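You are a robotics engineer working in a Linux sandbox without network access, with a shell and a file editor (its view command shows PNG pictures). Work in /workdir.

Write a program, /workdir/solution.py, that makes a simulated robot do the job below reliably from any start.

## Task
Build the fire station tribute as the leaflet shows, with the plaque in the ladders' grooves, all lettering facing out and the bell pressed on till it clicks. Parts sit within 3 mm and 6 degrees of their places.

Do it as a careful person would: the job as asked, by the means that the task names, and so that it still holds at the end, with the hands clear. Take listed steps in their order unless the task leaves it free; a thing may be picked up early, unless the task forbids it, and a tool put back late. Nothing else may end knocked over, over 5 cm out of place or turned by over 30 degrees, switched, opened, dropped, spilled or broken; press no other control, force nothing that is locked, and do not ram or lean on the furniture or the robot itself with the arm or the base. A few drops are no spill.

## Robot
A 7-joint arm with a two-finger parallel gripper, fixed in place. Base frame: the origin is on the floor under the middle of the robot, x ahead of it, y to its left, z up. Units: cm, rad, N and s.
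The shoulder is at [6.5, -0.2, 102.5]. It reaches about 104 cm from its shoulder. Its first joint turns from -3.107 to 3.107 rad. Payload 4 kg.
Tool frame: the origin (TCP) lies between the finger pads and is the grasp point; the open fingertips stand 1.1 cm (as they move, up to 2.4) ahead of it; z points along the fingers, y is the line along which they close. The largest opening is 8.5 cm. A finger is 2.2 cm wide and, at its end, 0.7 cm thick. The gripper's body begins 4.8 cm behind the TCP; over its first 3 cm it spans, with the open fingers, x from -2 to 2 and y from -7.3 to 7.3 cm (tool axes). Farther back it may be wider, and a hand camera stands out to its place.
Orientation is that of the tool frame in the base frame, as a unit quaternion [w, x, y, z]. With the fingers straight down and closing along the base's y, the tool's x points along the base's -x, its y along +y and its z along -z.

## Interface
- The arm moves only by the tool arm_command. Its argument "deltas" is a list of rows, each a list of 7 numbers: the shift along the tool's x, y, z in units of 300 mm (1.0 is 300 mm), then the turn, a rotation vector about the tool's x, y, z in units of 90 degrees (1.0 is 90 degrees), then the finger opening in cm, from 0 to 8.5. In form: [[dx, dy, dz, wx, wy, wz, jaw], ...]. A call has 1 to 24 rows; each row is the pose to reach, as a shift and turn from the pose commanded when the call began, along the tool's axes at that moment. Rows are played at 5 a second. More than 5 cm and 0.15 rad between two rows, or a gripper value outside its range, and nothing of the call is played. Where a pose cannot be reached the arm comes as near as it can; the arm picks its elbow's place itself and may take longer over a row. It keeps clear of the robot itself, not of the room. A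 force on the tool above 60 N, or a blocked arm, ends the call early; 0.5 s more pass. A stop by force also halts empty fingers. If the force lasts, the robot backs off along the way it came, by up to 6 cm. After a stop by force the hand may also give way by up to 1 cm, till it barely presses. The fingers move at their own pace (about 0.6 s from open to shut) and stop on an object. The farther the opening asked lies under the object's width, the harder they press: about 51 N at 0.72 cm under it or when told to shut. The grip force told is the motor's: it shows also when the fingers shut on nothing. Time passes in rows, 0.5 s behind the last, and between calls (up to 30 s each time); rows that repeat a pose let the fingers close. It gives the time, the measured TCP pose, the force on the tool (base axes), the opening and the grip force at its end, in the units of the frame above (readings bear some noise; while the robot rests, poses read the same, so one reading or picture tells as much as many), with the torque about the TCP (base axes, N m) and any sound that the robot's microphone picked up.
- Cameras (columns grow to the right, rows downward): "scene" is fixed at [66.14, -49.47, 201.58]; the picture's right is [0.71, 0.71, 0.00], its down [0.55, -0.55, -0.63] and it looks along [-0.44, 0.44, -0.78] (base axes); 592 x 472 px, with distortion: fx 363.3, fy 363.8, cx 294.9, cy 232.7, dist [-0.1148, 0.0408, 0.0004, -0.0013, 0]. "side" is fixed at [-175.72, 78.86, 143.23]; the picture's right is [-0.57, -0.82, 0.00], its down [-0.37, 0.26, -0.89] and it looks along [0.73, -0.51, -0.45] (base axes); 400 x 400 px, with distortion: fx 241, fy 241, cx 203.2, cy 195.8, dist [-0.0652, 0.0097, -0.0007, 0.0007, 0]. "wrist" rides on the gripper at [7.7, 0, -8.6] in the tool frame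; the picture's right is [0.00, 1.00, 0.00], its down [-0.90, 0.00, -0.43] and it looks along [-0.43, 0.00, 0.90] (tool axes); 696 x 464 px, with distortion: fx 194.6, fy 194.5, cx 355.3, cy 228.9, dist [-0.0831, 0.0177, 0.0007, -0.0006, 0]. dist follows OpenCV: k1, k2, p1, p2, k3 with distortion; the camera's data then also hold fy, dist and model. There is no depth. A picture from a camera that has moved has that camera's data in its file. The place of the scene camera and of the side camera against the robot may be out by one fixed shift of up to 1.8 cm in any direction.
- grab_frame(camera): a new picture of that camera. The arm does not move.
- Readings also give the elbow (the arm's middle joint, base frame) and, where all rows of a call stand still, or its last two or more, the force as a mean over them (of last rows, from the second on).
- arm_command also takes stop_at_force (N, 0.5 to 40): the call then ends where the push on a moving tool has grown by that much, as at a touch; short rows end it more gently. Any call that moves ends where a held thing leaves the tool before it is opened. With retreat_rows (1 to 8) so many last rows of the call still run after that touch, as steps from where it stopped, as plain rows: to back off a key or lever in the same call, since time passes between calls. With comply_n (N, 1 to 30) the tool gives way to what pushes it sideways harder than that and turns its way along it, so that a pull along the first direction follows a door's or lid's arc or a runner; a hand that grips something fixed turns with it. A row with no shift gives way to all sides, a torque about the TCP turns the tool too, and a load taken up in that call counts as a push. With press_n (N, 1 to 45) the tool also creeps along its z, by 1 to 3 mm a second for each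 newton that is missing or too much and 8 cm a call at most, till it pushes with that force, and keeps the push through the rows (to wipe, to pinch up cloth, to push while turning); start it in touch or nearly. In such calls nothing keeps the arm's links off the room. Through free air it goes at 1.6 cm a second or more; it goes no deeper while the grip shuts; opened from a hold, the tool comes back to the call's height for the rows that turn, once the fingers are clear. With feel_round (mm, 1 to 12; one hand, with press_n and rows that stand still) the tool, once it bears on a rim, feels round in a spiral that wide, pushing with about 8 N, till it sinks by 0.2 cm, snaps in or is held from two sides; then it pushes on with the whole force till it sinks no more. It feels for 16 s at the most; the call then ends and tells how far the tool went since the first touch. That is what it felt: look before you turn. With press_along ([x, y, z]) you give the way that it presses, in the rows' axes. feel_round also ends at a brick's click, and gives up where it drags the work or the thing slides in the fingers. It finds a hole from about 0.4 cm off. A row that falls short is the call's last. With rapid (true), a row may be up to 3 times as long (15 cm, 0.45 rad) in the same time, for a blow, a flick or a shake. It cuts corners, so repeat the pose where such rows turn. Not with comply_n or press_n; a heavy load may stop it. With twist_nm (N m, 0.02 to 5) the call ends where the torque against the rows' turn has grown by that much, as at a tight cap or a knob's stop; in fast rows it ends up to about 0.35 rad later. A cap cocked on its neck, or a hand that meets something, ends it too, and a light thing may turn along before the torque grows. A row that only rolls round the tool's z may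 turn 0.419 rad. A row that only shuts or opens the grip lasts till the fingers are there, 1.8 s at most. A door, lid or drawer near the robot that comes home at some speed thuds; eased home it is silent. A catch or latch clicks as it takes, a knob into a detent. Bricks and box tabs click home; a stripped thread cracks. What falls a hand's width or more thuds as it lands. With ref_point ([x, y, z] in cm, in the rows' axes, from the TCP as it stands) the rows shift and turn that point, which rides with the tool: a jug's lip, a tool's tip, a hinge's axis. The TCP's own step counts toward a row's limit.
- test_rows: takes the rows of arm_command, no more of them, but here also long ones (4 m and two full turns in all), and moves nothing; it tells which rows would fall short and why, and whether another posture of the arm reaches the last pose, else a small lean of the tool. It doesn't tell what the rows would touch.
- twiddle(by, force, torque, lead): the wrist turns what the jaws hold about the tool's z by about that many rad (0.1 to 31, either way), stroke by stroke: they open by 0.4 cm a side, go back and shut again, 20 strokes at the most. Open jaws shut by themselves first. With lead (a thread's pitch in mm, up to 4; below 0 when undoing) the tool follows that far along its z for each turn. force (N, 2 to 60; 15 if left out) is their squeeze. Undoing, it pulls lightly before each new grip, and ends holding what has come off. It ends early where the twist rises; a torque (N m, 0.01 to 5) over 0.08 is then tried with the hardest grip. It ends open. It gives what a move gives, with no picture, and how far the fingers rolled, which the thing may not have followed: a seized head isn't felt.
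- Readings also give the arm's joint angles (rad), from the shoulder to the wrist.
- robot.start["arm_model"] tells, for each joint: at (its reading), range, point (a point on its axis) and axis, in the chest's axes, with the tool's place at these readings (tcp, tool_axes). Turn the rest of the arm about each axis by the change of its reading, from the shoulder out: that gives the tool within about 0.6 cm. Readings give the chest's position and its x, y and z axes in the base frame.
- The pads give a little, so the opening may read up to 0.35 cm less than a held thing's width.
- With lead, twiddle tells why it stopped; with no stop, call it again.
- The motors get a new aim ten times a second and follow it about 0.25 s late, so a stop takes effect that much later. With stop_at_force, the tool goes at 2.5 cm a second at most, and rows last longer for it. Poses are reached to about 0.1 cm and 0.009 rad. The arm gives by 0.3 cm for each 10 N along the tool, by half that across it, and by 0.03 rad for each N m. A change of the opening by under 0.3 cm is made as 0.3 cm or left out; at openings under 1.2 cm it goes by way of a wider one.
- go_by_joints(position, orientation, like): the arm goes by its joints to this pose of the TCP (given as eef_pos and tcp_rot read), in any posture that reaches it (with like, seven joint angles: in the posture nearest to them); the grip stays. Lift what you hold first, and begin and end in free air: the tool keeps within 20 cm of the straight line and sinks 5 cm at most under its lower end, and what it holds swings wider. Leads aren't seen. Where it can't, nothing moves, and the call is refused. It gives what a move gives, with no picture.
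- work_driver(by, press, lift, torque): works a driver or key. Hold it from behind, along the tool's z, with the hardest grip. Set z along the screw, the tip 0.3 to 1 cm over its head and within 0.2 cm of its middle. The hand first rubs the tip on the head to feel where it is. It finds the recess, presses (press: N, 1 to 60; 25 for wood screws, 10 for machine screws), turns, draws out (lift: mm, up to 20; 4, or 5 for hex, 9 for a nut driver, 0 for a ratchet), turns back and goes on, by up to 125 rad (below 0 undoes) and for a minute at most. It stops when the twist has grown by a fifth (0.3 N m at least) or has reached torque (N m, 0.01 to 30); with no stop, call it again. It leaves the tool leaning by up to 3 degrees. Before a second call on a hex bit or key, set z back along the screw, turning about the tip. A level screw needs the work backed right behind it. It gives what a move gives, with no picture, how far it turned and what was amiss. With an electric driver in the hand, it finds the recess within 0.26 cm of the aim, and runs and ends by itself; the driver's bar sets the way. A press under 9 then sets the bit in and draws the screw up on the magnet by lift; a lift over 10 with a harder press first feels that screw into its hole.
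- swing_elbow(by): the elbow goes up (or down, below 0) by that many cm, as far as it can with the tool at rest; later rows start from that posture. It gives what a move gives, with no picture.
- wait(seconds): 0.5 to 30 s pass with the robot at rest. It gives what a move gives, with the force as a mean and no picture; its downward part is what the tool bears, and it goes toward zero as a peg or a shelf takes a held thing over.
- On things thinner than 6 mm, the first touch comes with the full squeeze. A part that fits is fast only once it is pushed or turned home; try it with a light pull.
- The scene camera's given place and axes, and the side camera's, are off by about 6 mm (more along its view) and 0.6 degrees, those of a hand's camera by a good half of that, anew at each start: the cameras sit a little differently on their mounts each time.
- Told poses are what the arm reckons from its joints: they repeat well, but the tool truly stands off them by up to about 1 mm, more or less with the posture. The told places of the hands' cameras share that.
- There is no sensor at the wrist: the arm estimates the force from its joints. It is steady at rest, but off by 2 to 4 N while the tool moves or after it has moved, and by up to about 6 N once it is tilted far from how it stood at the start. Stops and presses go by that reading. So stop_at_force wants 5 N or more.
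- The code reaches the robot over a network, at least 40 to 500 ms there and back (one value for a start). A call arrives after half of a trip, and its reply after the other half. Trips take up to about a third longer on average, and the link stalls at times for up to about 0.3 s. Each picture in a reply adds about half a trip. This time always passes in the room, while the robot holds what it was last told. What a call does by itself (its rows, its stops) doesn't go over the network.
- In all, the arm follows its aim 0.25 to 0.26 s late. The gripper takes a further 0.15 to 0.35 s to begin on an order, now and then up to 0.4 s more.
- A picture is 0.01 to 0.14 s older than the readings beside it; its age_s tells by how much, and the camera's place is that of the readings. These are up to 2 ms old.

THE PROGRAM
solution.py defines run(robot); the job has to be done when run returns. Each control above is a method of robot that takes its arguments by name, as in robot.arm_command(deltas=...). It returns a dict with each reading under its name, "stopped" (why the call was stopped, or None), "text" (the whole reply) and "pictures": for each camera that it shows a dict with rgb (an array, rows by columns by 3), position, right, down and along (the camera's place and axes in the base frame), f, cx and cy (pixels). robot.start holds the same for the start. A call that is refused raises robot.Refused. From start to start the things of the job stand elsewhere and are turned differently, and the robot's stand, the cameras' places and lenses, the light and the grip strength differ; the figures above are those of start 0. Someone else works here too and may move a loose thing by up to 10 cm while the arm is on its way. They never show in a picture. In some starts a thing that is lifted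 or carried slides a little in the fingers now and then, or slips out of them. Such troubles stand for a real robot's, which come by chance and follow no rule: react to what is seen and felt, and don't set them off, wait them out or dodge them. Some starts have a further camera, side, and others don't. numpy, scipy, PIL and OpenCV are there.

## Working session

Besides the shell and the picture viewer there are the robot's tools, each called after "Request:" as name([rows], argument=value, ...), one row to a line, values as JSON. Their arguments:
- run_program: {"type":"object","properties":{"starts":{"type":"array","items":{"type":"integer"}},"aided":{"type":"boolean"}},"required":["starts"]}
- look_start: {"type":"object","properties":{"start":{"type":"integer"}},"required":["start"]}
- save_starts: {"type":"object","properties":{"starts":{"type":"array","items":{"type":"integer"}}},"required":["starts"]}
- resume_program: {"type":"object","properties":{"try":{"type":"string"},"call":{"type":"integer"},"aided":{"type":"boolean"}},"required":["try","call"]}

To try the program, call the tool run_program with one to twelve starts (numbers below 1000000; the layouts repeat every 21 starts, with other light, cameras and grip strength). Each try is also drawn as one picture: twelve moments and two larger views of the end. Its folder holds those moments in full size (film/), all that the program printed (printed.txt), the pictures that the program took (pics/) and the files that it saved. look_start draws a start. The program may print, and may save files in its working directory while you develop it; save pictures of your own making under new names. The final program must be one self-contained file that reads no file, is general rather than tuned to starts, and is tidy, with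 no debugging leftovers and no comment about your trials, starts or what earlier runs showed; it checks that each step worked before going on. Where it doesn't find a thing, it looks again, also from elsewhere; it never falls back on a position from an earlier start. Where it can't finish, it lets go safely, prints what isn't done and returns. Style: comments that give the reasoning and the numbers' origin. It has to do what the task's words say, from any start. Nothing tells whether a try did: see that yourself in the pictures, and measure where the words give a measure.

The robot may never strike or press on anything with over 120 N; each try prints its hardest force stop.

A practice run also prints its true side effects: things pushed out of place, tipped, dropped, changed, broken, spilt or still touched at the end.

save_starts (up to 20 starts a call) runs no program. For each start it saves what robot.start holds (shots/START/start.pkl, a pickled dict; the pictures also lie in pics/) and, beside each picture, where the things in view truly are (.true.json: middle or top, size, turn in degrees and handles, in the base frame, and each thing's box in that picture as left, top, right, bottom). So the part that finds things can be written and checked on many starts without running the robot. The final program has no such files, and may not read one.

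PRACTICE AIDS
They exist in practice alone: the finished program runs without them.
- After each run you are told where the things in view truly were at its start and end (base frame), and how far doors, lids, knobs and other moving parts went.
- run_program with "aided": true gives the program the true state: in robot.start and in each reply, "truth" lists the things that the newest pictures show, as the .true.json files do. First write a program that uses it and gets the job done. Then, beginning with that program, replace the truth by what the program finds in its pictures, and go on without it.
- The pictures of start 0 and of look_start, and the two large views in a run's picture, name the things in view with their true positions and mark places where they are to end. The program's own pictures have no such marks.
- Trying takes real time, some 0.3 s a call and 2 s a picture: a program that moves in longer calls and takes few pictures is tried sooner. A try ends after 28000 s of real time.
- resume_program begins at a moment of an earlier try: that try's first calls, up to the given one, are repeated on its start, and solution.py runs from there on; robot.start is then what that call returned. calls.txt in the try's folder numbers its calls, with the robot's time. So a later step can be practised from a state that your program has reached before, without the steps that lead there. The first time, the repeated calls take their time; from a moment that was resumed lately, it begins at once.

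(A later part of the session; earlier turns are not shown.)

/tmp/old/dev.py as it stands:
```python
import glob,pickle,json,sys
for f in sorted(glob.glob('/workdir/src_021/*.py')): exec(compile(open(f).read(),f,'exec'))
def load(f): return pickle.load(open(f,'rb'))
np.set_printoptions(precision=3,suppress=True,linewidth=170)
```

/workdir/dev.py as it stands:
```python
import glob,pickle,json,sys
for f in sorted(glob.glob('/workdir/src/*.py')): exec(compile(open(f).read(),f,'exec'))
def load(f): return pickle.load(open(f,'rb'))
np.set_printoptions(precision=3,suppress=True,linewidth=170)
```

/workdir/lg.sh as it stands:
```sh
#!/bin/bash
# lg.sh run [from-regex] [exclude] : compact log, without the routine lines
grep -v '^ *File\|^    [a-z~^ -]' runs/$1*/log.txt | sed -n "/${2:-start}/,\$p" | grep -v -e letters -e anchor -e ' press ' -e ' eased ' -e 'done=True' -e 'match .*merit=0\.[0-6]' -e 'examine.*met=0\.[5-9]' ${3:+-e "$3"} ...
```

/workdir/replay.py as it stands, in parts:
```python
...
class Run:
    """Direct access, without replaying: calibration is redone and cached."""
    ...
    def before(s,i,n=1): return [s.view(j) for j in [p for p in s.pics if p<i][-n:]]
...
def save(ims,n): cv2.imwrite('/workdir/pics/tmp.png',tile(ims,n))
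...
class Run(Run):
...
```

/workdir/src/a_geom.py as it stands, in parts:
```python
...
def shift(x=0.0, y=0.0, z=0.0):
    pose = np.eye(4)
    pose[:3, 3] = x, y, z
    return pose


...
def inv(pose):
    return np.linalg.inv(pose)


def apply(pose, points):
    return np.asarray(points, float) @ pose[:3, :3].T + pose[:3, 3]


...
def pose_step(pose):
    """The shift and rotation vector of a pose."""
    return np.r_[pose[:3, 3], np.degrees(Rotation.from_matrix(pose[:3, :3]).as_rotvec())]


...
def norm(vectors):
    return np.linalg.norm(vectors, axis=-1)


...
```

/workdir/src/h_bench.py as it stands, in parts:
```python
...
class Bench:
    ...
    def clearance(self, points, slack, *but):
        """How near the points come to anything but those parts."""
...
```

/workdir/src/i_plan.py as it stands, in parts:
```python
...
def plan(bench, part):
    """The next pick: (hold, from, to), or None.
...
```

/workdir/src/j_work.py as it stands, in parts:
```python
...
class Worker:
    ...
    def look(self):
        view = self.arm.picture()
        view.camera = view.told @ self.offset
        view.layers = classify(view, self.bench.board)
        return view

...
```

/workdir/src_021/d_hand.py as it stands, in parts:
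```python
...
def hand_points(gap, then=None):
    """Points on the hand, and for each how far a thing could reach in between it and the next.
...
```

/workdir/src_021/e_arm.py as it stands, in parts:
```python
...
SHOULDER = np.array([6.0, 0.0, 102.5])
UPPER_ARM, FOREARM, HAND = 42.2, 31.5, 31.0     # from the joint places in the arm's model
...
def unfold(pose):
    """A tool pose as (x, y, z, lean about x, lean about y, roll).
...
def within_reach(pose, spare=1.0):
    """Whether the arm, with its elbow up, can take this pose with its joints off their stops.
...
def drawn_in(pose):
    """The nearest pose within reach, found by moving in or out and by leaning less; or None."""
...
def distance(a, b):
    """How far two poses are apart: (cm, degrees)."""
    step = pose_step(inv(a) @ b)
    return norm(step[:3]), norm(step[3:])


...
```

```bash
cd /workdir; for s in 57 58 60; do echo == $s; W=150 ./lg.sh 025_start$s 'beam .*sabotage' 'match' | head -32; done
```

```text
== 57
1141 beam sabotage share=.6 z=89.83
1143 beam dropped z=14.94
1172 gold doubt err[.07 .14 0 ] yaw0 tilt10 off=[.01 -.03 .03 -8.45 .02 -.07]
1176 gold seen err[.1 .15 -.03] yaw0 tilt10 off=[0 -.14 .99] done=False
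1176 gold plan w=5 tip=[0 -.77 1.75] lean=[22, 30] to=final up=[0 0 1.]
1180 gold before err[.09 .12 -.03] yaw0 tilt10 met=.94 w=5 kind=flush lean=22.23
1183 gold grip gap=5.02 width=5
1186 gold hover err[.1 .2 -.05] yaw0 tilt2 met=.68 slide=.05 sunk=.67 d=[.01 -.15 -.04]
1188 gold lower height=-.08 stopped=False off=[.02 .07 -.07 .18 -.11 -.14]
1217 left ladder examine met=.49 shade=.73
1230 beam seen err[.07 .09 -.02] yaw0 tilt90 off=[0 -1. 0] done=False
1230 beam plan w=1.4 tip=[-2.2 -.55 .7 ] lean=[0, 45] to=aslant up=[0 -.71 .71]
1235 beam before err[.05 .11 -.02] yaw1 tilt90 met=.85 w=1.4 kind=grip lean=.22
1238 beam grip gap=1.39 width=1.4
1242 beam lower height=.03 stopped=True off=[.01 -.04 .02 -.09 .1 -.26]
1249 beam examine met=.44 shade=1.0
1249 beam seen err[.07 .03 .2 ] yaw-180 tilt0 off=[.01 -.46 .89] done=False
1249 beam plan w=1.8 tip=[0 0 .8] lean=[27, 0] to=board up=[0 0 1.]
1253 beam before err[.09 -.04 .2 ] yaw-178 tilt0 met=.42 w=1.8 kind=grip lean=27.24
1256 beam grip gap=1.32 width=1.8
1256 beam missed stopped=None
1264 beam seen err[.01 .14 .26] yaw1 tilt0 off=[0 -.47 .88] done=False
1264 beam plan w=1.8 tip=[0 0 .8] lean=[28, 0] to=board up=[0 0 1.]
1268 beam before err[0 .23 .22] yaw1 tilt0 met=.46 w=1.8 kind=grip lean=27.94
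1271 beam grip gap=1.35 width=1.8
1271 beam missed stopped=None
1279 beam seen err[-.02 .11 .86] yaw0 tilt0 off=[0 -.84 .54] done=False
1279 beam plan w=1.8 tip=[0 0 .8] lean=[58, 0] to=board up=[0 0 1.]
1283 beam before err[-.02 .08 .88] yaw1 tilt0 met=.42 w=1.8 kind=grip lean=57.65
1286 beam grip gap=.0 width=1.8
1286 beam missed stopped=None
1288 square joints=[56.21 67.49 -24.01 77.98 66. 92.48 114.02]
== 58
1094 beam sabotage share=.6 z=89.84
1096 beam dropped z=14.94
1121 gold doubt err[0 .05 .02] yaw-0 tilt10 off=[-.01 .04 .04 9.28 -.19 -.06]
1125 gold seen err[.01 .06 0 ] yaw0 tilt10 off=[0 .15 .99] done=False
1125 gold plan w=5 tip=[0 -.72 1.36] lean=[17, 8] to=final up=[0 0 1.]
1129 gold before err[.03 .08 -.01] yaw0 tilt10 met=.76 w=5 kind=grip lean=16.81
1132 gold grip gap=4.99 width=5
1135 gold hover err[0 .03 -.04] yaw-0 tilt1 met=.44 slide=-.0 sunk=.44 d=[.01 .02 -.05]
1137 gold lower height=.0 stopped=True off=[.01 .01 .02 -.16 .24 -.07]
1173 beam seen err[.1 .04 0 ] yaw-179 tilt90 off=[0 -1. 0] done=False
1173 beam plan w=1.4 tip=[-2.2 -.55 .7 ] lean=[0, 45] to=aslant up=[0 -.71 .71]
1177 beam before err[.09 .02 0 ] yaw-180 tilt90 met=.84 w=1.4 kind=grip lean=.19
1180 beam grip gap=1.41 width=1.4
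1185 beam lower height=-.03 stopped=True off=[.03 .05 .01 .15 -.17 .06]
1192 beam examine met=.45 shade=1.0
1192 beam seen err[-.07 .27 .01] yaw-180 tilt0 off=[-.01 -.65 .76] done=False
1192 beam plan w=2.3 tip=[.31 .02 .59] lean=[10, 10] to=board up=[-.01 -.65 .76]
1196 beam before err[.01 .16 .01] yaw-180 tilt0 met=.36 w=2.3 kind=pinch lean=10.14
1199 beam grip gap=1.8 width=2.3
1202 beam lower height=-.37 stopped=True off=[-.07 .24 -.28 -.24 .07 -.1 ]
1210 beam seen err[.06 .07 .28] yaw-180 tilt0 off=[0 -.48 .88] done=False
1210 beam plan w=1.8 tip=[-2.2 0 .8] lean=[29, 0] to=board up=[0 0 1.]
1214 beam before err[.09 .03 .27] yaw179 tilt0 met=.31 w=1.8 kind=grip lean=28.82
1217 beam grip gap=.0 width=1.8
1217 beam missed stopped=None
1243 beam seen err[.04 .04 -.58] yaw179 tilt0 off=[0 0 -1.] done=False
1243 beam plan w=1.86 tip=[-.22 0 1.05] lean=[0, 0] to=board up=[0 0 -1.]
1247 beam before err[.02 .06 -.6 ] yaw179 tilt0 met=.84 w=1.86 kind=pinch lean=.28
1250 beam grip gap=1.8 width=1.86
1253 beam lower height=-.58 stopped=False off=[.1 0 .58 -.2 .24 .03]
1261 beam seen err[.01 .06 -.59] yaw-180 tilt0 off=[0 -.01 -1. ] done=False
1261 beam plan w=1.89 tip=[-5.67 .05 1.04] lean=[0, 0] to=board up=[0 -.01 -1. ]
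== 60
1178 beam sabotage share=.6 z=89.77
1180 beam dropped z=14.92
1209 gold doubt err[.2 -.05 -.02] yaw-0 tilt10 off=[-.05 -.02 .03 -8.14 -.06 -.14]
1213 gold seen err[.22 -.07 -.05] yaw-0 tilt10 off=[.01 -.13 .99] done=False
1213 gold plan w=5 tip=[0 -.77 1.75] lean=[22, 30] to=final up=[0 0 1.]
1217 gold before err[.2 -.07 -.05] yaw-0 tilt10 met=.83 w=5 kind=flush lean=22.54
1220 gold grip gap=5.0 width=5
1223 gold hover err[.12 .01 -.02] yaw-0 tilt2 met=.92 slide=.13 sunk=.9 d=[0 .05 0 ]
1225 gold lower height=-.06 stopped=False off=[-.02 .1 -.05 .47 .04 .01]
1270 beam seen err[.09 -.05 -.6 ] yaw-1 tilt0 off=[0 0 -1.] done=False
1270 beam plan w=1.88 tip=[-5.67 .05 1.05] lean=[0, 0] to=board up=[0 0 -1.]
1274 beam before err[.09 .04 -.6 ] yaw-1 tilt0 met=.79 w=1.88 kind=pinch lean=.31
1277 beam grip gap=1.84 width=1.88
1281 beam lower height=-.56 stopped=False off=[-.04 .09 .56 0 .13 .11]
1289 beam seen err[.07 -.08 -.6 ] yaw180 tilt0 off=[0 .01 -1. ] done=False
1289 beam plan w=1.88 tip=[-5.66 .04 1.19] lean=[0, 0] to=board up=[0 .01 -1. ]
1293 beam before err[.06 -.11 -.64] yaw180 tilt0 met=.88 w=1.88 kind=pinch lean=.18
1296 beam grip gap=1.8 width=1.88
1299 beam lower height=-.54 stopped=False off=[.03 -.03 .54 .13 .13 .05]
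1307 beam seen err[.12 -.01 -.59] yaw-180 tilt0 off=[0 0 -1.] done=False
1307 beam plan w=1.89 tip=[-5.67 .05 1.2 ] lean=[0, 0] to=board up=[0 0 -1.]
1311 beam before err[.09 -.02 -.63] yaw-180 tilt0 met=.88 w=1.89 kind=pinch lean=.26
1314 beam grip gap=1.8 width=1.89
1317 beam lower height=-.61 stopped=False off=[.04 -.04 .61 .19 -.14 -.07]
1325 beam seen err[.1 -.01 -.62] yaw-180 tilt0 off=[0 0 -1.] done=False
1325 beam plan w=1.87 tip=[-5.66 .04 1.05] lean=[0, 0] to=board up=[0 0 -1.]
1329 beam before err[.07 -.02 -.64] yaw180 tilt0 met=.88 w=1.87 kind=pinch lean=.28
1332 beam grip gap=1.8 width=1.87
1335 beam lower height=-.58 stopped=False off=[-.01 .03 .58 .28 .07 -.01]
1343 beam seen err[.13 -.05 -.58] yaw180 tilt0 off=[0 .01 -1. ] done=False
1343 beam plan w=1.87 tip=[-5.66 -.04 1.04] lean=[0, 0] to=board up=[0 .01 -1. ]
1347 beam before err[.11 -.07 -.61] yaw180 tilt0 met=.87 w=1.87 kind=pinch lean=.2
```

```bash
cd /workdir && W=135 ./lg.sh 025_start57 start 'match\|hover\|done=True' | grep -v 'before.*met=\.[5-9]\|grip gap\|lower.*height=-\?\.0' | sed -n '1,/beam sabotage/p' | head -130
```

```text
 18 start met=.63
 41 black seen err[-.02 .1 -.02] yaw0 tilt0 off=[0 0 1.] done=False
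 41 black plan w=5 tip=[0 -.85 1.6 ] lean=[0, 0] to=final up=[0 0 1.]
 50 black sabotage share=.2 z=84.82
 52 black dropped z=9.95
 78 black seen err[.02 .07 .03] yaw-0 tilt90 off=[0 1. 0] done=False
 78 black plan w=5 tip=[0 .1 1.24] lean=[15, 15] to=board up=[0 1. 0]
 96 black seen err[.06 .09 .03] yaw1 tilt90 off=[0 1. 0] done=False
 96 black plan w=5 tip=[0 .77 1.75] lean=[60, 30] to=slot up=[0 0 1.]
 108 event heard=None stopped=stopped in row 9: the held thing left the tool; the commanded pose is guard=None
 108 black dropped z=9.78
 135 black seen err[.02 .11 .03] yaw-0 tilt90 off=[0 1. 0] done=False
 135 black plan w=5 tip=[0 .1 1.24] lean=[15, 15] to=board up=[0 1. 0]
 154 black seen err[.08 .11 .03] yaw1 tilt90 off=[0 1. 0] done=False
 154 black plan w=5 tip=[0 .77 1.75] lean=[60, 30] to=slot up=[0 0 1.]
 171 black lower height=.64 stopped=True off=[-.06 .01 .64 -.23 -.07 -.24]
 185 square joints=[64.92 54.2 -23.78 82.79 66.98 37.3 97.52]
 192 black upright upright=.61 inverted=.34
 192 black seen err[.08 .07 -.02] yaw0 tilt0 off=[0 0 1.] done=False
 192 black plan w=5 tip=[0 -.85 2.35] lean=[0, 0] to=final up=[0 0 1.]
 217 gold seen err[-.03 .18 -.02] yaw0 tilt0 off=[0 0 1.] done=False
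 217 gold plan w=5 tip=[0 -.85 1.6 ] lean=[0, 0] to=final up=[0 0 1.]
 226 gold sabotage share=.5 z=84.91
 228 gold dropped z=10.03
 257 gold upright upright=.44 inverted=.97
 257 gold seen err[.05 .15 -.02] yaw-0 tilt0 off=[0 0 1.] done=False
 257 gold plan w=5 tip=[0 -.85 1.6 ] lean=[0, 0] to=final up=[0 0 1.]
 286 white seen err[.01 .1 -.02] yaw-0 tilt0 off=[0 0 1.] done=False
 286 white plan w=5 tip=[0 -.85 1.6 ] lean=[0, 0] to=final up=[0 0 1.]
 295 white sabotage share=.58 z=84.82
 297 white dropped z=9.94
 331 white seen err[.07 .13 .03] yaw-180 tilt90 off=[0 1. 0] done=False
 331 white plan w=5 tip=[0 .1 1.24] lean=[15, 15] to=board up=[0 1. 0]
 350 white seen err[-.01 .05 .03] yaw-180 tilt90 off=[0 1. 0] done=False
 350 white plan w=5 tip=[0 .77 1.75] lean=[60, 30] to=slot up=[0 0 1.]
 368 white lower height=-.18 stopped=False off=[.01 .03 -.18 .04 -.02 .11]
 370 square joints=[74.03 44.12 -20.28 107.09 81.19 33.52 67.32]
 377 white upright upright=.33 inverted=.85
 377 white seen err[-.02 .14 -.02] yaw0 tilt180 off=[0 0 -1.] done=False
 377 white plan w=5 tip=[0 .77 1.25] lean=[30, 60] to=board up=[0 1. 0]
 393 square joints=[89.61 84.4 63.83 71.91 -10.71 70.7 -105.6 ]
 400 white seen err[.01 .06 .03] yaw-180 tilt90 off=[0 1. 0] done=False
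 400 white plan w=5 tip=[0 .77 1.75] lean=[60, 30] to=slot up=[0 0 1.]
 417 white lower height=.78 stopped=True off=[0 -.07 .78 -.34 .05 .08]
 427 square joints=[81.82 42.4 -8.42 107.72 75.29 25.78 69.79]
 434 white seen err[.07 .05 -.02] yaw-180 tilt180 off=[0 0 1.] done=False
 434 white plan w=5 tip=[0 -.85 1.6 ] lean=[0, 0] to=final up=[0 0 1.]
 468 digit 2 seen err[.04 .11 -.02] yaw-1 tilt0 off=[0 0 1.] done=False
 468 digit 2 plan w=3.4 tip=[0 0 .6] lean=[0, 0] to=final up=[0 0 1.]
 477 digit 2 sabotage share=.12 z=84.02
 479 digit 2 dropped z=9.13
 518 digit 2 seen err[.05 .06 -.02] yaw1 tilt0 off=[0 0 1.] done=False
 518 digit 2 plan w=3.4 tip=[0 0 .6] lean=[0, 0] to=final up=[0 0 1.]
 546 digit 4 seen err[.01 .11 -.02] yaw0 tilt0 off=[0 0 1.] done=False
 546 digit 4 plan w=2.57 tip=[-.08 -.09 .26] lean=[10, 10] to=board up=[0 0 1.]
 555 digit 4 sabotage share=.22 z=88.31
 556 event heard=thud stopped= guard=None
 557 digit 4 dropped z=13.43
 600 digit 4 seen err[.04 .08 -.02] yaw1 tilt0 off=[0 0 1.] done=False
 600 digit 4 plan w=3.06 tip=[-.53 -.72 .35] lean=[0, 0] to=board up=[0 0 1.]
 600 noroute 
 605 digit 4 seen err[.04 .09 -.02] yaw1 tilt0 off=[0 0 1.] done=False
 605 digit 4 plan w=3.06 tip=[-.54 -.72 .35] lean=[0, 0] to=board up=[0 0 1.]
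 605 noroute 
 610 digit 4 seen err[.06 .09 -.02] yaw1 tilt0 off=[0 0 1.] done=False
 610 digit 4 plan w=3.06 tip=[-.53 -.72 .35] lean=[0, 0] to=board up=[0 0 1.]
 610 noroute 
 615 digit 4 seen err[.06 .09 -.02] yaw1 tilt0 off=[0 0 1.] done=False
 615 digit 4 plan w=3.06 tip=[-.54 -.72 .35] lean=[0, 0] to=board up=[0 0 1.]
 615 noroute 
 620 digit 4 seen err[.06 .08 -.02] yaw1 tilt0 off=[0 0 1.] done=False
 620 digit 4 plan w=3.06 tip=[-.54 -.72 .35] lean=[0, 0] to=board up=[0 0 1.]
 620 noroute 
 625 digit 4 seen err[.05 .08 -.02] yaw1 tilt0 off=[0 0 1.] done=False
 625 digit 4 plan w=3.06 tip=[-.54 -.72 .35] lean=[0, 0] to=board up=[0 0 1.]
 625 noroute 
 630 digit 4 seen err[.07 .07 -.02] yaw1 tilt0 off=[0 0 1.] done=False
 630 digit 4 plan w=3.06 tip=[-.53 -.72 .35] lean=[0, 0] to=board up=[0 0 1.]
 630 noroute 
 635 digit 4 seen err[.07 .08 -.02] yaw1 tilt0 off=[0 0 1.] done=False
 635 digit 4 plan w=3.07 tip=[-.54 -.72 .35] lean=[0, 0] to=board up=[0 0 1.]
 635 noroute 
 640 digit 4 seen err[.06 .07 -.02] yaw0 tilt0 off=[0 0 1.] done=False
 640 digit 4 plan w=3.06 tip=[-.53 -.72 .35] lean=[0, 0] to=board up=[0 0 1.]
 640 noroute 
 645 digit 4 seen err[.05 .07 -.02] yaw1 tilt0 off=[0 0 1.] done=False
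 645 digit 4 plan w=3.06 tip=[-.54 -.72 .35] lean=[0, 0] to=board up=[0 0 1.]
 645 noroute 
 650 digit 4 seen err[.07 .09 -.02] yaw1 tilt0 off=[0 0 1.] done=False
 650 digit 4 plan w=3.07 tip=[-.55 -.72 .35] lean=[0, 0] to=board up=[0 0 1.]
 650 noroute 
 655 digit 4 seen err[.05 .09 -.02] yaw1 tilt0 off=[0 0 1.] done=False
 655 digit 4 plan w=3.06 tip=[-.53 -.72 .35] lean=[0, 0] to=board up=[0 0 1.]
 655 noroute 
 660 digit 4 seen err[.07 .07 -.02] yaw1 tilt0 off=[0 0 1.] done=False
 660 digit 4 STUCK why=found no way to take the digit 4
 665 hydrant seen err[-.2 .06 .03] yaw-123 tilt0 off=[0 0 1.] done=False
 665 hydrant plan w=2.44 tip=[-.03 .12 3.47] lean=[15, 15] to=final up=[0 0 1.]
 674 hydrant sabotage share=.84 z=86.99
 676 hydrant dropped z=12.11
 719 hydrant examine met=.49 shade=.93
 719 hydrant seen err[.02 -.07 -.17] yaw135 tilt112 off=[.88 .29 -.38] done=False
 719 hydrant plan w=2.61 tip=[-.18 -.1 1.5 ] lean=[0, 0] to=board up=[.88 .29 -.38]
 738 hydrant seen err[.22 .03 -.13] yaw177 tilt92 off=[.93 .37 -.02] done=False
 738 hydrant plan w=2.44 tip=[-.21 -.06 3.82] lean=[32, 48] to=aslant up=[.19 .08 .98]
 758 hydrant seen err[.18 .28 .03] yaw-119 tilt0 off=[0 0 1.] done=False
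 758 hydrant plan w=2.44 tip=[0 0 3.45] lean=[0, 0] to=final up=[0 0 1.]
 786 left ladder seen err[-.03 .08 -.02] yaw1 tilt0 off=[0 0 1.] done=False
 786 left ladder plan w=1 tip=[0 0 7.6] lean=[0, 0] to=final up=[0 0 1.]
 793 left ladder sabotage share=.16 z=92.69
 795 left ladder dropped z=17.82
 842 left ladder examine met=.45 shade=.53
 842 left ladder seen err[0 .1 -.02] yaw0 tilt0 off=[0 0 1.] done=False
 842 left ladder plan w=1 tip=[0 0 7.6] lean=[0, 0] to=final up=[0 0 1.]
 868 left ladder moved shade=.17 seen=.79
 868 right ladder lost lost=['left ladder']
 891 right ladder seen err[-.02 .08 -.02] yaw-1 tilt0 off=[0 0 1.] done=False
 891 right ladder plan w=1 tip=[0 0 7.6] lean=[0, 0] to=final up=[0 0 1.]
 901 right ladder sabotage share=.2 z=91.16
 903 right ladder dropped z=16.29
 955 right ladder seen err[.06 .09 -.02] yaw-0 tilt0 off=[0 0 1.] done=False
 955 right ladder plan w=1 tip=[0 0 7.6] lean=[0, 0] to=final up=[0 0 1.]
 959 right ladder before err[.06 .09 -.02] yaw0 tilt0 met=.4 w=1 kind=grip lean=.07
 982 plaque seen err[.05 .08 -.02] yaw-0 tilt0 off=[0 0 1.] done=False
 982 plaque plan w=.4 tip=[0 0 5.2] lean=[0, 0] to=final up=[0 0 1.]
 991 plaque sabotage share=.86 z=94.74
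 993 plaque dropped z=19.85
 995 square joints=[64.52 55.52 54.49 41.48 -42.51 96.09 -76.09]
1042 left ladder examine met=.48 shade=.66
1050 plaque examine met=.49 shade=.47
```

```bash
cd /workdir && grep -n -B6 -A3 'event.*\(force\|60\)' runs/025_start57/log.txt | grep -v letters | sed 's/  */ /g' | cut -c1-170 | head -40; echo; W=135 ./lg.sh 025_start58 start 'match\|hover\|done=True' | grep -v 'before.*met=\.[5-9]\|grip gap\|lower.*height=-\?\.0' | sed -n '1,/beam sabotage/p' | grep -B14 -A2 STUCK
```

```text
1402-3620 beam lower height=-0.56 stopped=False off=[-0.08 -0.06 0.56 0.02 0.07 -0. ]
1403-3628 beam examine met=0.82 shade=1.0
1404-3628 beam seen err[ 0.04 0.1 -0.62] yaw-179 tilt0 off=[-0. 0. -1.] done=False
1405-3628 beam plan w=1.9 tip=[ 0.24 -0. 1.04] lean=[0, 0] to=board up=[-0. 0. -1.]
1406-3632 beam before err[ 0.03 0.08 -0.63] yaw-179 tilt0 met=0.81 w=1.9 kind=pinch lean=0.14
1407-3635 beam grip gap=1.85 width=1.9
1408:3636 event heard=None stopped=stopped in row 4: the force on the tool passed its limit at 60 N (the guard=None
1409-3637 beam dropped z=4.26
1410-3658 anchor met=[0.72 0.67] d=[ 0.1 -0.02 -0. -0.1 0.1 0.1 0. -0.1 ]
1411-3658 beam match err[ 0.1 0.12 -0.66] yaw0 tilt0 score=0.74 met=0.72 shade=1.0 merit=1.21 up=[-0. 0.01 -1. ]

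 473 hydrant lower height=.12 stopped=True off=[.05 .01 .12 .17 .03 .24]
 475 square joints=[73.11 46.12 16.1 104.39 53.51 43.37 47.61]
 482 hydrant seen err[.02 .11 .05] yaw1 tilt0 off=[0 0 1.] done=False
 482 hydrant plan w=2.44 tip=[0 0 3.45] lean=[0, 0] to=final up=[0 0 1.]
 510 left ladder seen err[.01 .07 0 ] yaw1 tilt0 off=[0 0 1.] done=False
 510 left ladder plan w=1 tip=[0 0 7.6] lean=[0, 0] to=final up=[0 0 1.]
 517 left ladder sabotage share=.16 z=92.68
 519 left ladder dropped z=17.78
 544 black examine met=.37 shade=.43
 544 black lost lost=['black name plate']
 568 black upright upright=.62 inverted=.3
 568 black doubt err[.04 .06 -.05] yaw0 tilt10 off=[.01 -.09 -.03 -9.58 .96 .17]
 573 black examine met=.46 shade=.71
 573 black seen err[.1 0 -.13] yaw-1 tilt10 off=[-.03 -.19 .98] done=False
 573 black STUCK why=found no way to take the black name plate
 600 left ladder seen err[-.03 .06 .06] yaw-0 tilt83 off=[-.16 -.98 .13] done=False
 600 left ladder plan w=2.33 tip=[.04 -.06 4.76] lean=[0, 12] to=board up=[0 -1. 0]
--
 806 right ladder lower height=1.19 stopped=True off=[.03 -.02 1.19 -.08 -.05 -.06]
 816 right ladder lower height=1.19 stopped=True off=[-.09 -.05 1.19 -.12 .17 .07]
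 817 event heard=None stopped=stopped in row 2: it sank and bears again, or is held from two sides; guard=None
 817 right ladder feel height=.05 off=[.24 .01 .08 -.97 1.15 .01]
 819 square joints=[47.38 67.49 -5.39 44.92 52.43 78.9 68.93]
 827 right ladder seen err[-.02 .07 0 ] yaw-1 tilt0 off=[0 0 1.] done=False
 827 right ladder plan w=1 tip=[-.17 0 7.61] lean=[8, 8] to=final up=[0 0 1.]
 857 plaque seen err[-.02 .12 0 ] yaw-1 tilt0 off=[0 0 1.] done=False
 857 plaque plan w=.4 tip=[0 0 5.2] lean=[0, 0] to=final up=[0 0 1.]
 866 plaque sabotage share=.86 z=94.8
 867 event heard=thud stopped= guard=None
 868 plaque dropped z=19.91
 898 white doubt err[.01 .1 0 ] yaw1 tilt10 off=[-.02 .02 .02 10.23 -.26 .85]
 902 white seen err[0 .08 -.01] yaw1 tilt10 off=[0 .18 .98] done=False
 902 white STUCK why=found no way to take the white name plate
 929 plaque seen err[.02 .03 -.04] yaw0 tilt89 off=[-.12 .99 .01] done=False
 929 plaque plan w=6.1 tip=[0 .65 5.62] lean=[45, 45] to=board up=[0 1. 0]
```

```bash
cd /workdir && cat > q.py <<'E'
from replay import *
import time
ims=[]
for run,n,name in [('025_start57',546,'digit 4'),('025_start57',605,'digit 4'),('025_start58',573,'black name plate'),('025_start58',902,'white name plate')]:
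    r=Run(run,n,'seen'); b=r.bench; p=[p for p in b.parts if p.name==name][0]
    print(run,n,name,pose_step(inv(b.board)@p.pose),'leaflet',b.leaflet,'dist',norm((p.centre-SHOULDER)[:2]))
    for v in r.before(n,2): ims.append(look(v,p.centre,9,400,1))
save(ims,4)
E
python q.py
```

```text
025_start57 546 digit 4 [ 28.12  16.13   0.    -0.    -0.   136.84] leaflet (np.float64(-27.5), np.float64(19.0), np.float64(19.5)) dist 78.20647352752042
025_start57 605 digit 4 [  19.79   11.22    0.      0.      0.   -126.4 ] leaflet (np.float64(-27.5), np.float64(19.0), np.float64(19.5)) dist 71.5488241846537
025_start58 573 black name plate [ -6.61   0.19   0.4   -8.96   7.65 -60.77] leaflet (np.float64(-24.5), np.float64(28.5), np.float64(20.5)) dist 60.01906045810713
025_start58 902 white name plate [ 6.52  0.18  0.51  9.48  5.44 61.11] leaflet (np.float64(-24.5), np.float64(28.5), np.float64(20.5)) dist 59.34052243592731
```

View /workdir/pics/tmp.png

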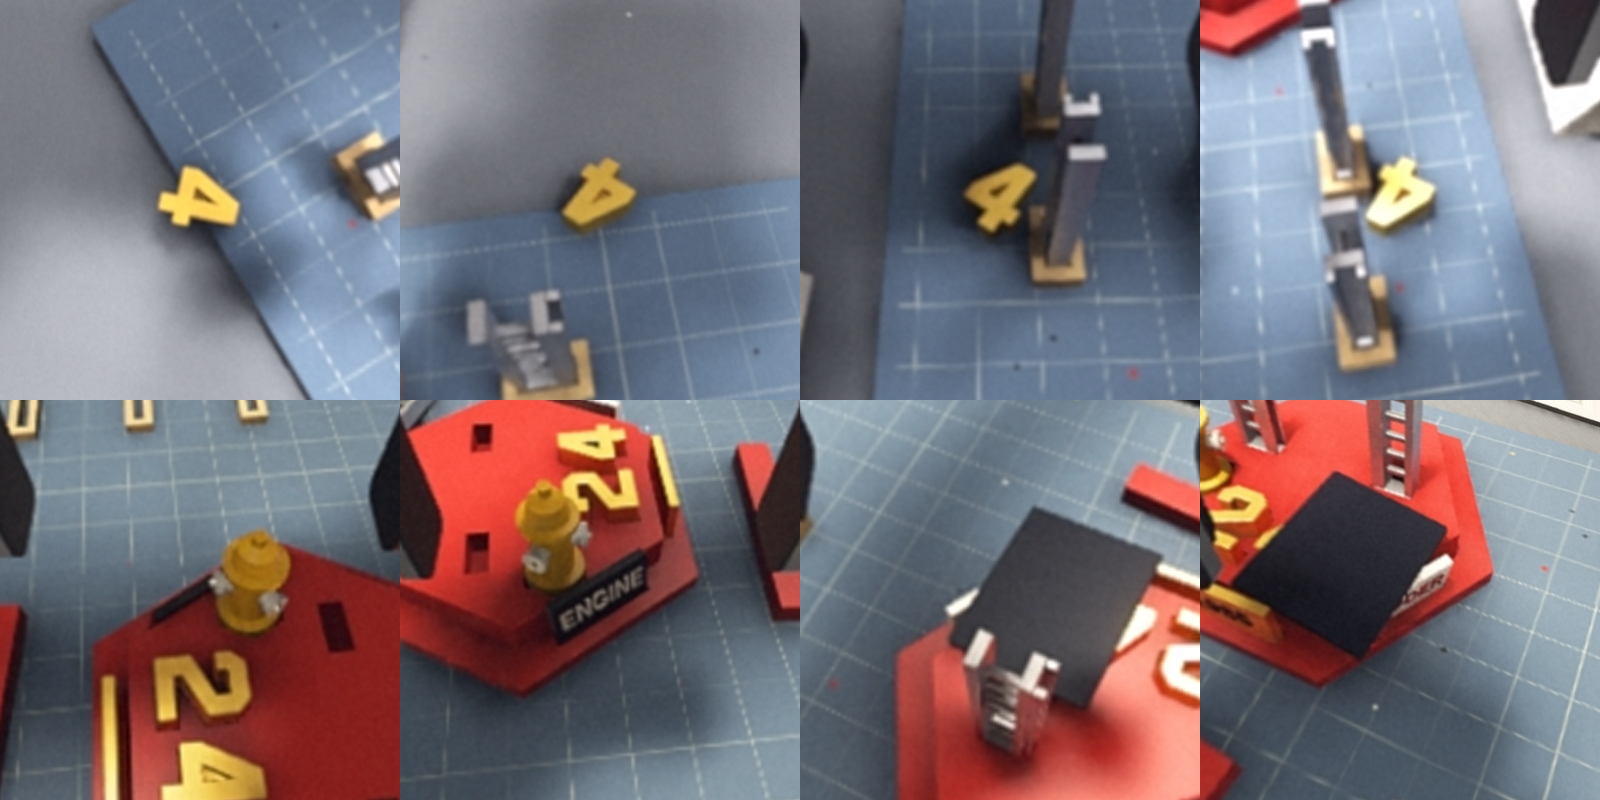

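```bash
cd /workdir && cat > q.py <<'E'
from replay import *
import time
r=Run('025_start57',605,'seen'); b=r.bench; p=b.parts[4]
t=time.time(); hold,start,end=plan(b,p); print(time.time()-t)
goal=p.pose@hold.frame@shift(z=-hold.back); print(unfold(goal), norm(apply(goal,[0,0,-HAND])-SHOULDER))
pts,sl=hand_points(8.5,hold.opening)
for h in np.arange(0,14,1.5):
    g=shift(z=h)@goal; d=drawn_in(g)
    print(h,within_reach(g),round(b.clearance(apply(g,pts),sl),2),round(b.clearance(apply(g,hand_points(hold.opening)[0]),hand_points(hold.opening)[1]),2), distance(g,d), round(b.clearance(apply(d,pts),sl),2))
E
python q.py
```

```text
24.819481372833252
[65.07 41.78 79.45 -0.   -0.    4.72] 72.78838676400328
0.0 True -0.12 0.47 (np.float64(1.432144669219779e-14), np.float64(1.645897768747508e-14)) -0.12
1.5 True -0.12 0.48 (np.float64(1.4210854715202004e-14), np.float64(1.645897768747508e-14)) -0.12
3.0 True 0.07 0.48 (np.float64(1.4210854715202004e-14), np.float64(1.645897768747508e-14)) 0.07
4.5 False 0.47 0.49 (np.float64(0.7499999999999768), np.float64(1.0841976777828208e-14)) -0.27
6.0 False 0.57 1.09 (np.float64(0.7499999999999768), np.float64(1.0841976777828208e-14)) 0.23
7.5 False 0.98 1.45 (np.float64(1.4999999999999825), np.float64(1.645897768747508e-14)) 0.21
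9.0 False 1.7 1.7 (np.float64(1.4999999999999825), np.float64(1.645897768747508e-14)) 1.7
10.5 False 9.76 9.76 (np.float64(1.4999999999999825), np.float64(1.645897768747508e-14)) 10.95
12.0 False 10.63 10.63 (np.float64(2.2500000000000155), np.float64(1.0841976777828208e-14)) 12.42
13.5 False 11.5 11.5 (np.float64(3.0000000000000058), np.float64(1.0841976777828208e-14)) 13.89
```

```bash
cd /workdir && cp -r src src_025 && grep -n 'BOARD\|0\.9' src/*.py | cut -c1-150
```

```text
src/b_view.py:9:MOUNT[:3] = np.c_[[0, 1, 0], unit(np.array([-0.9027, 0, -0.4303])),
src/b_view.py:10:                  unit(np.array([-0.4303, 0, 0.9027])), [7.7, 0, -8.6]]
src/b_view.py:90:    colours = sum(view.sample(line + side * along[:, None]) for side in (-0.9, 0, 0.9)) / 3
src/c_parts.py:19:BELL = lathe([(1.4, 0), (1.33, 0.25), (1.06, 0.6), (0.94, 1.0), (0.92, 1.5), (0.86, 2.0),
src/c_parts.py:21:BARREL = lathe([(1.3, 0), (1.3, 0.85), (0.87, 0.97), (0.87, 3.92), (1.22, 3.92), (1.22, 4.04),
src/c_parts.py:31:             box(2.2, 1, 0, 1.4) + box(0.39, 1, 1.4, 9.6, x=-0.905) + prism(GROOVED, 1.4, 9.6))
src/c_parts.py:38:BOARD = box(76, 33, -0.9, 0)                    # the base stands 4 cm behind its middle
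src/c_parts.py:161:                 Grip(flatwise, 1.4, (-5.6, 5.6, -0.9, 0.9), [(-2.2, 0), (2.2, 0)], 0.5)],
src/g_find.py:32:    on_board = (np.abs(ground[..., :2]) < BOARD.corners.max(0)[:2] - 0.3).all(2)
src/g_find.py:48:              covered * (1 - reddish), ramp(warm, 0.1, 0.25) * ramp(-warm, -0.9, -0.6)]
src/g_find.py:79:        self.floor = np.full((len(x), len(y)), BOARD.corners[:, 2].min(), np.float32)
src/g_find.py:81:        for shape, pose in [(BOARD, board), *things]:
src/g_find.py:87:                self.occupied |= (top > self.floor) & (shape not in (BOARD, BASE))
src/h_bench.py:39:        gaps = np.minimum(z + 0.9, np.maximum.reduce(
src/h_bench.py:42:        for shape, pose in [(BOARD, shift(z=-0.06) @ self.board), *self.things(*but)]:
src/h_bench.py:52:        table = apply(self.board, np.stack([x, y, np.full_like(x, -0.9)], -1))
src/h_bench.py:74:        return next((seat for seat in self.seats(part) if abs(pose[2, 2]) > 0.95
src/h_bench.py:99:        floors = np.array([0, -0.9, 1.2, TIER, part.home[2, 3]])
src/h_bench.py:101:        return shift(z=drop) @ pose if abs(drop) < 0.25 and axis @ up > 0.995 else None
src/h_bench.py:187:        if part.shape is BELL and pose[2, 2] < 0.9:
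src/i_plan.py:30:        return tip_ahead(self.opening) - apply(inv(self.frame), self.part.corners)[:, 2].min() + 0.9
src/i_plan.py:66:                      for past in np.arange(grip.deepest, -0.9, -0.25)]
src/i_plan.py:87:                borne = inside[(inside[:, 2] < tip - 0.15) & (np.abs(inside[:, 0] - x) < 0.9)]
src/i_plan.py:119:        before, above = tool @ shift(z=-hold.back), shift(z=self.depth + 0.9) @ tool
src/i_plan.py:192:    other_way = all(rest[2, :3] @ part.pose[2, :3] < 0.9 for rest in part.rests)
src/i_plan.py:212:    askew = not start.depth and np.abs(part.pose[2, :3]).max() < 0.99
src/i_plan.py:284:                    free(a, b, min(0.9, room(up) - 0.1, room(over) - 0.1) if level > 22 else 0.9)
src/j_work.py:163:                arm.move(shift(z=depth + 0.9) @ arm.aim, stride=0.8)
src/j_work.py:258:            if not self.travel(self.tool_for(shift(z=station.depth + 0.9) @ station.pose)):
src/j_work.py:347:                if self.travel(self.tool_for(shift(z=0.9) @ station.pose)):
```

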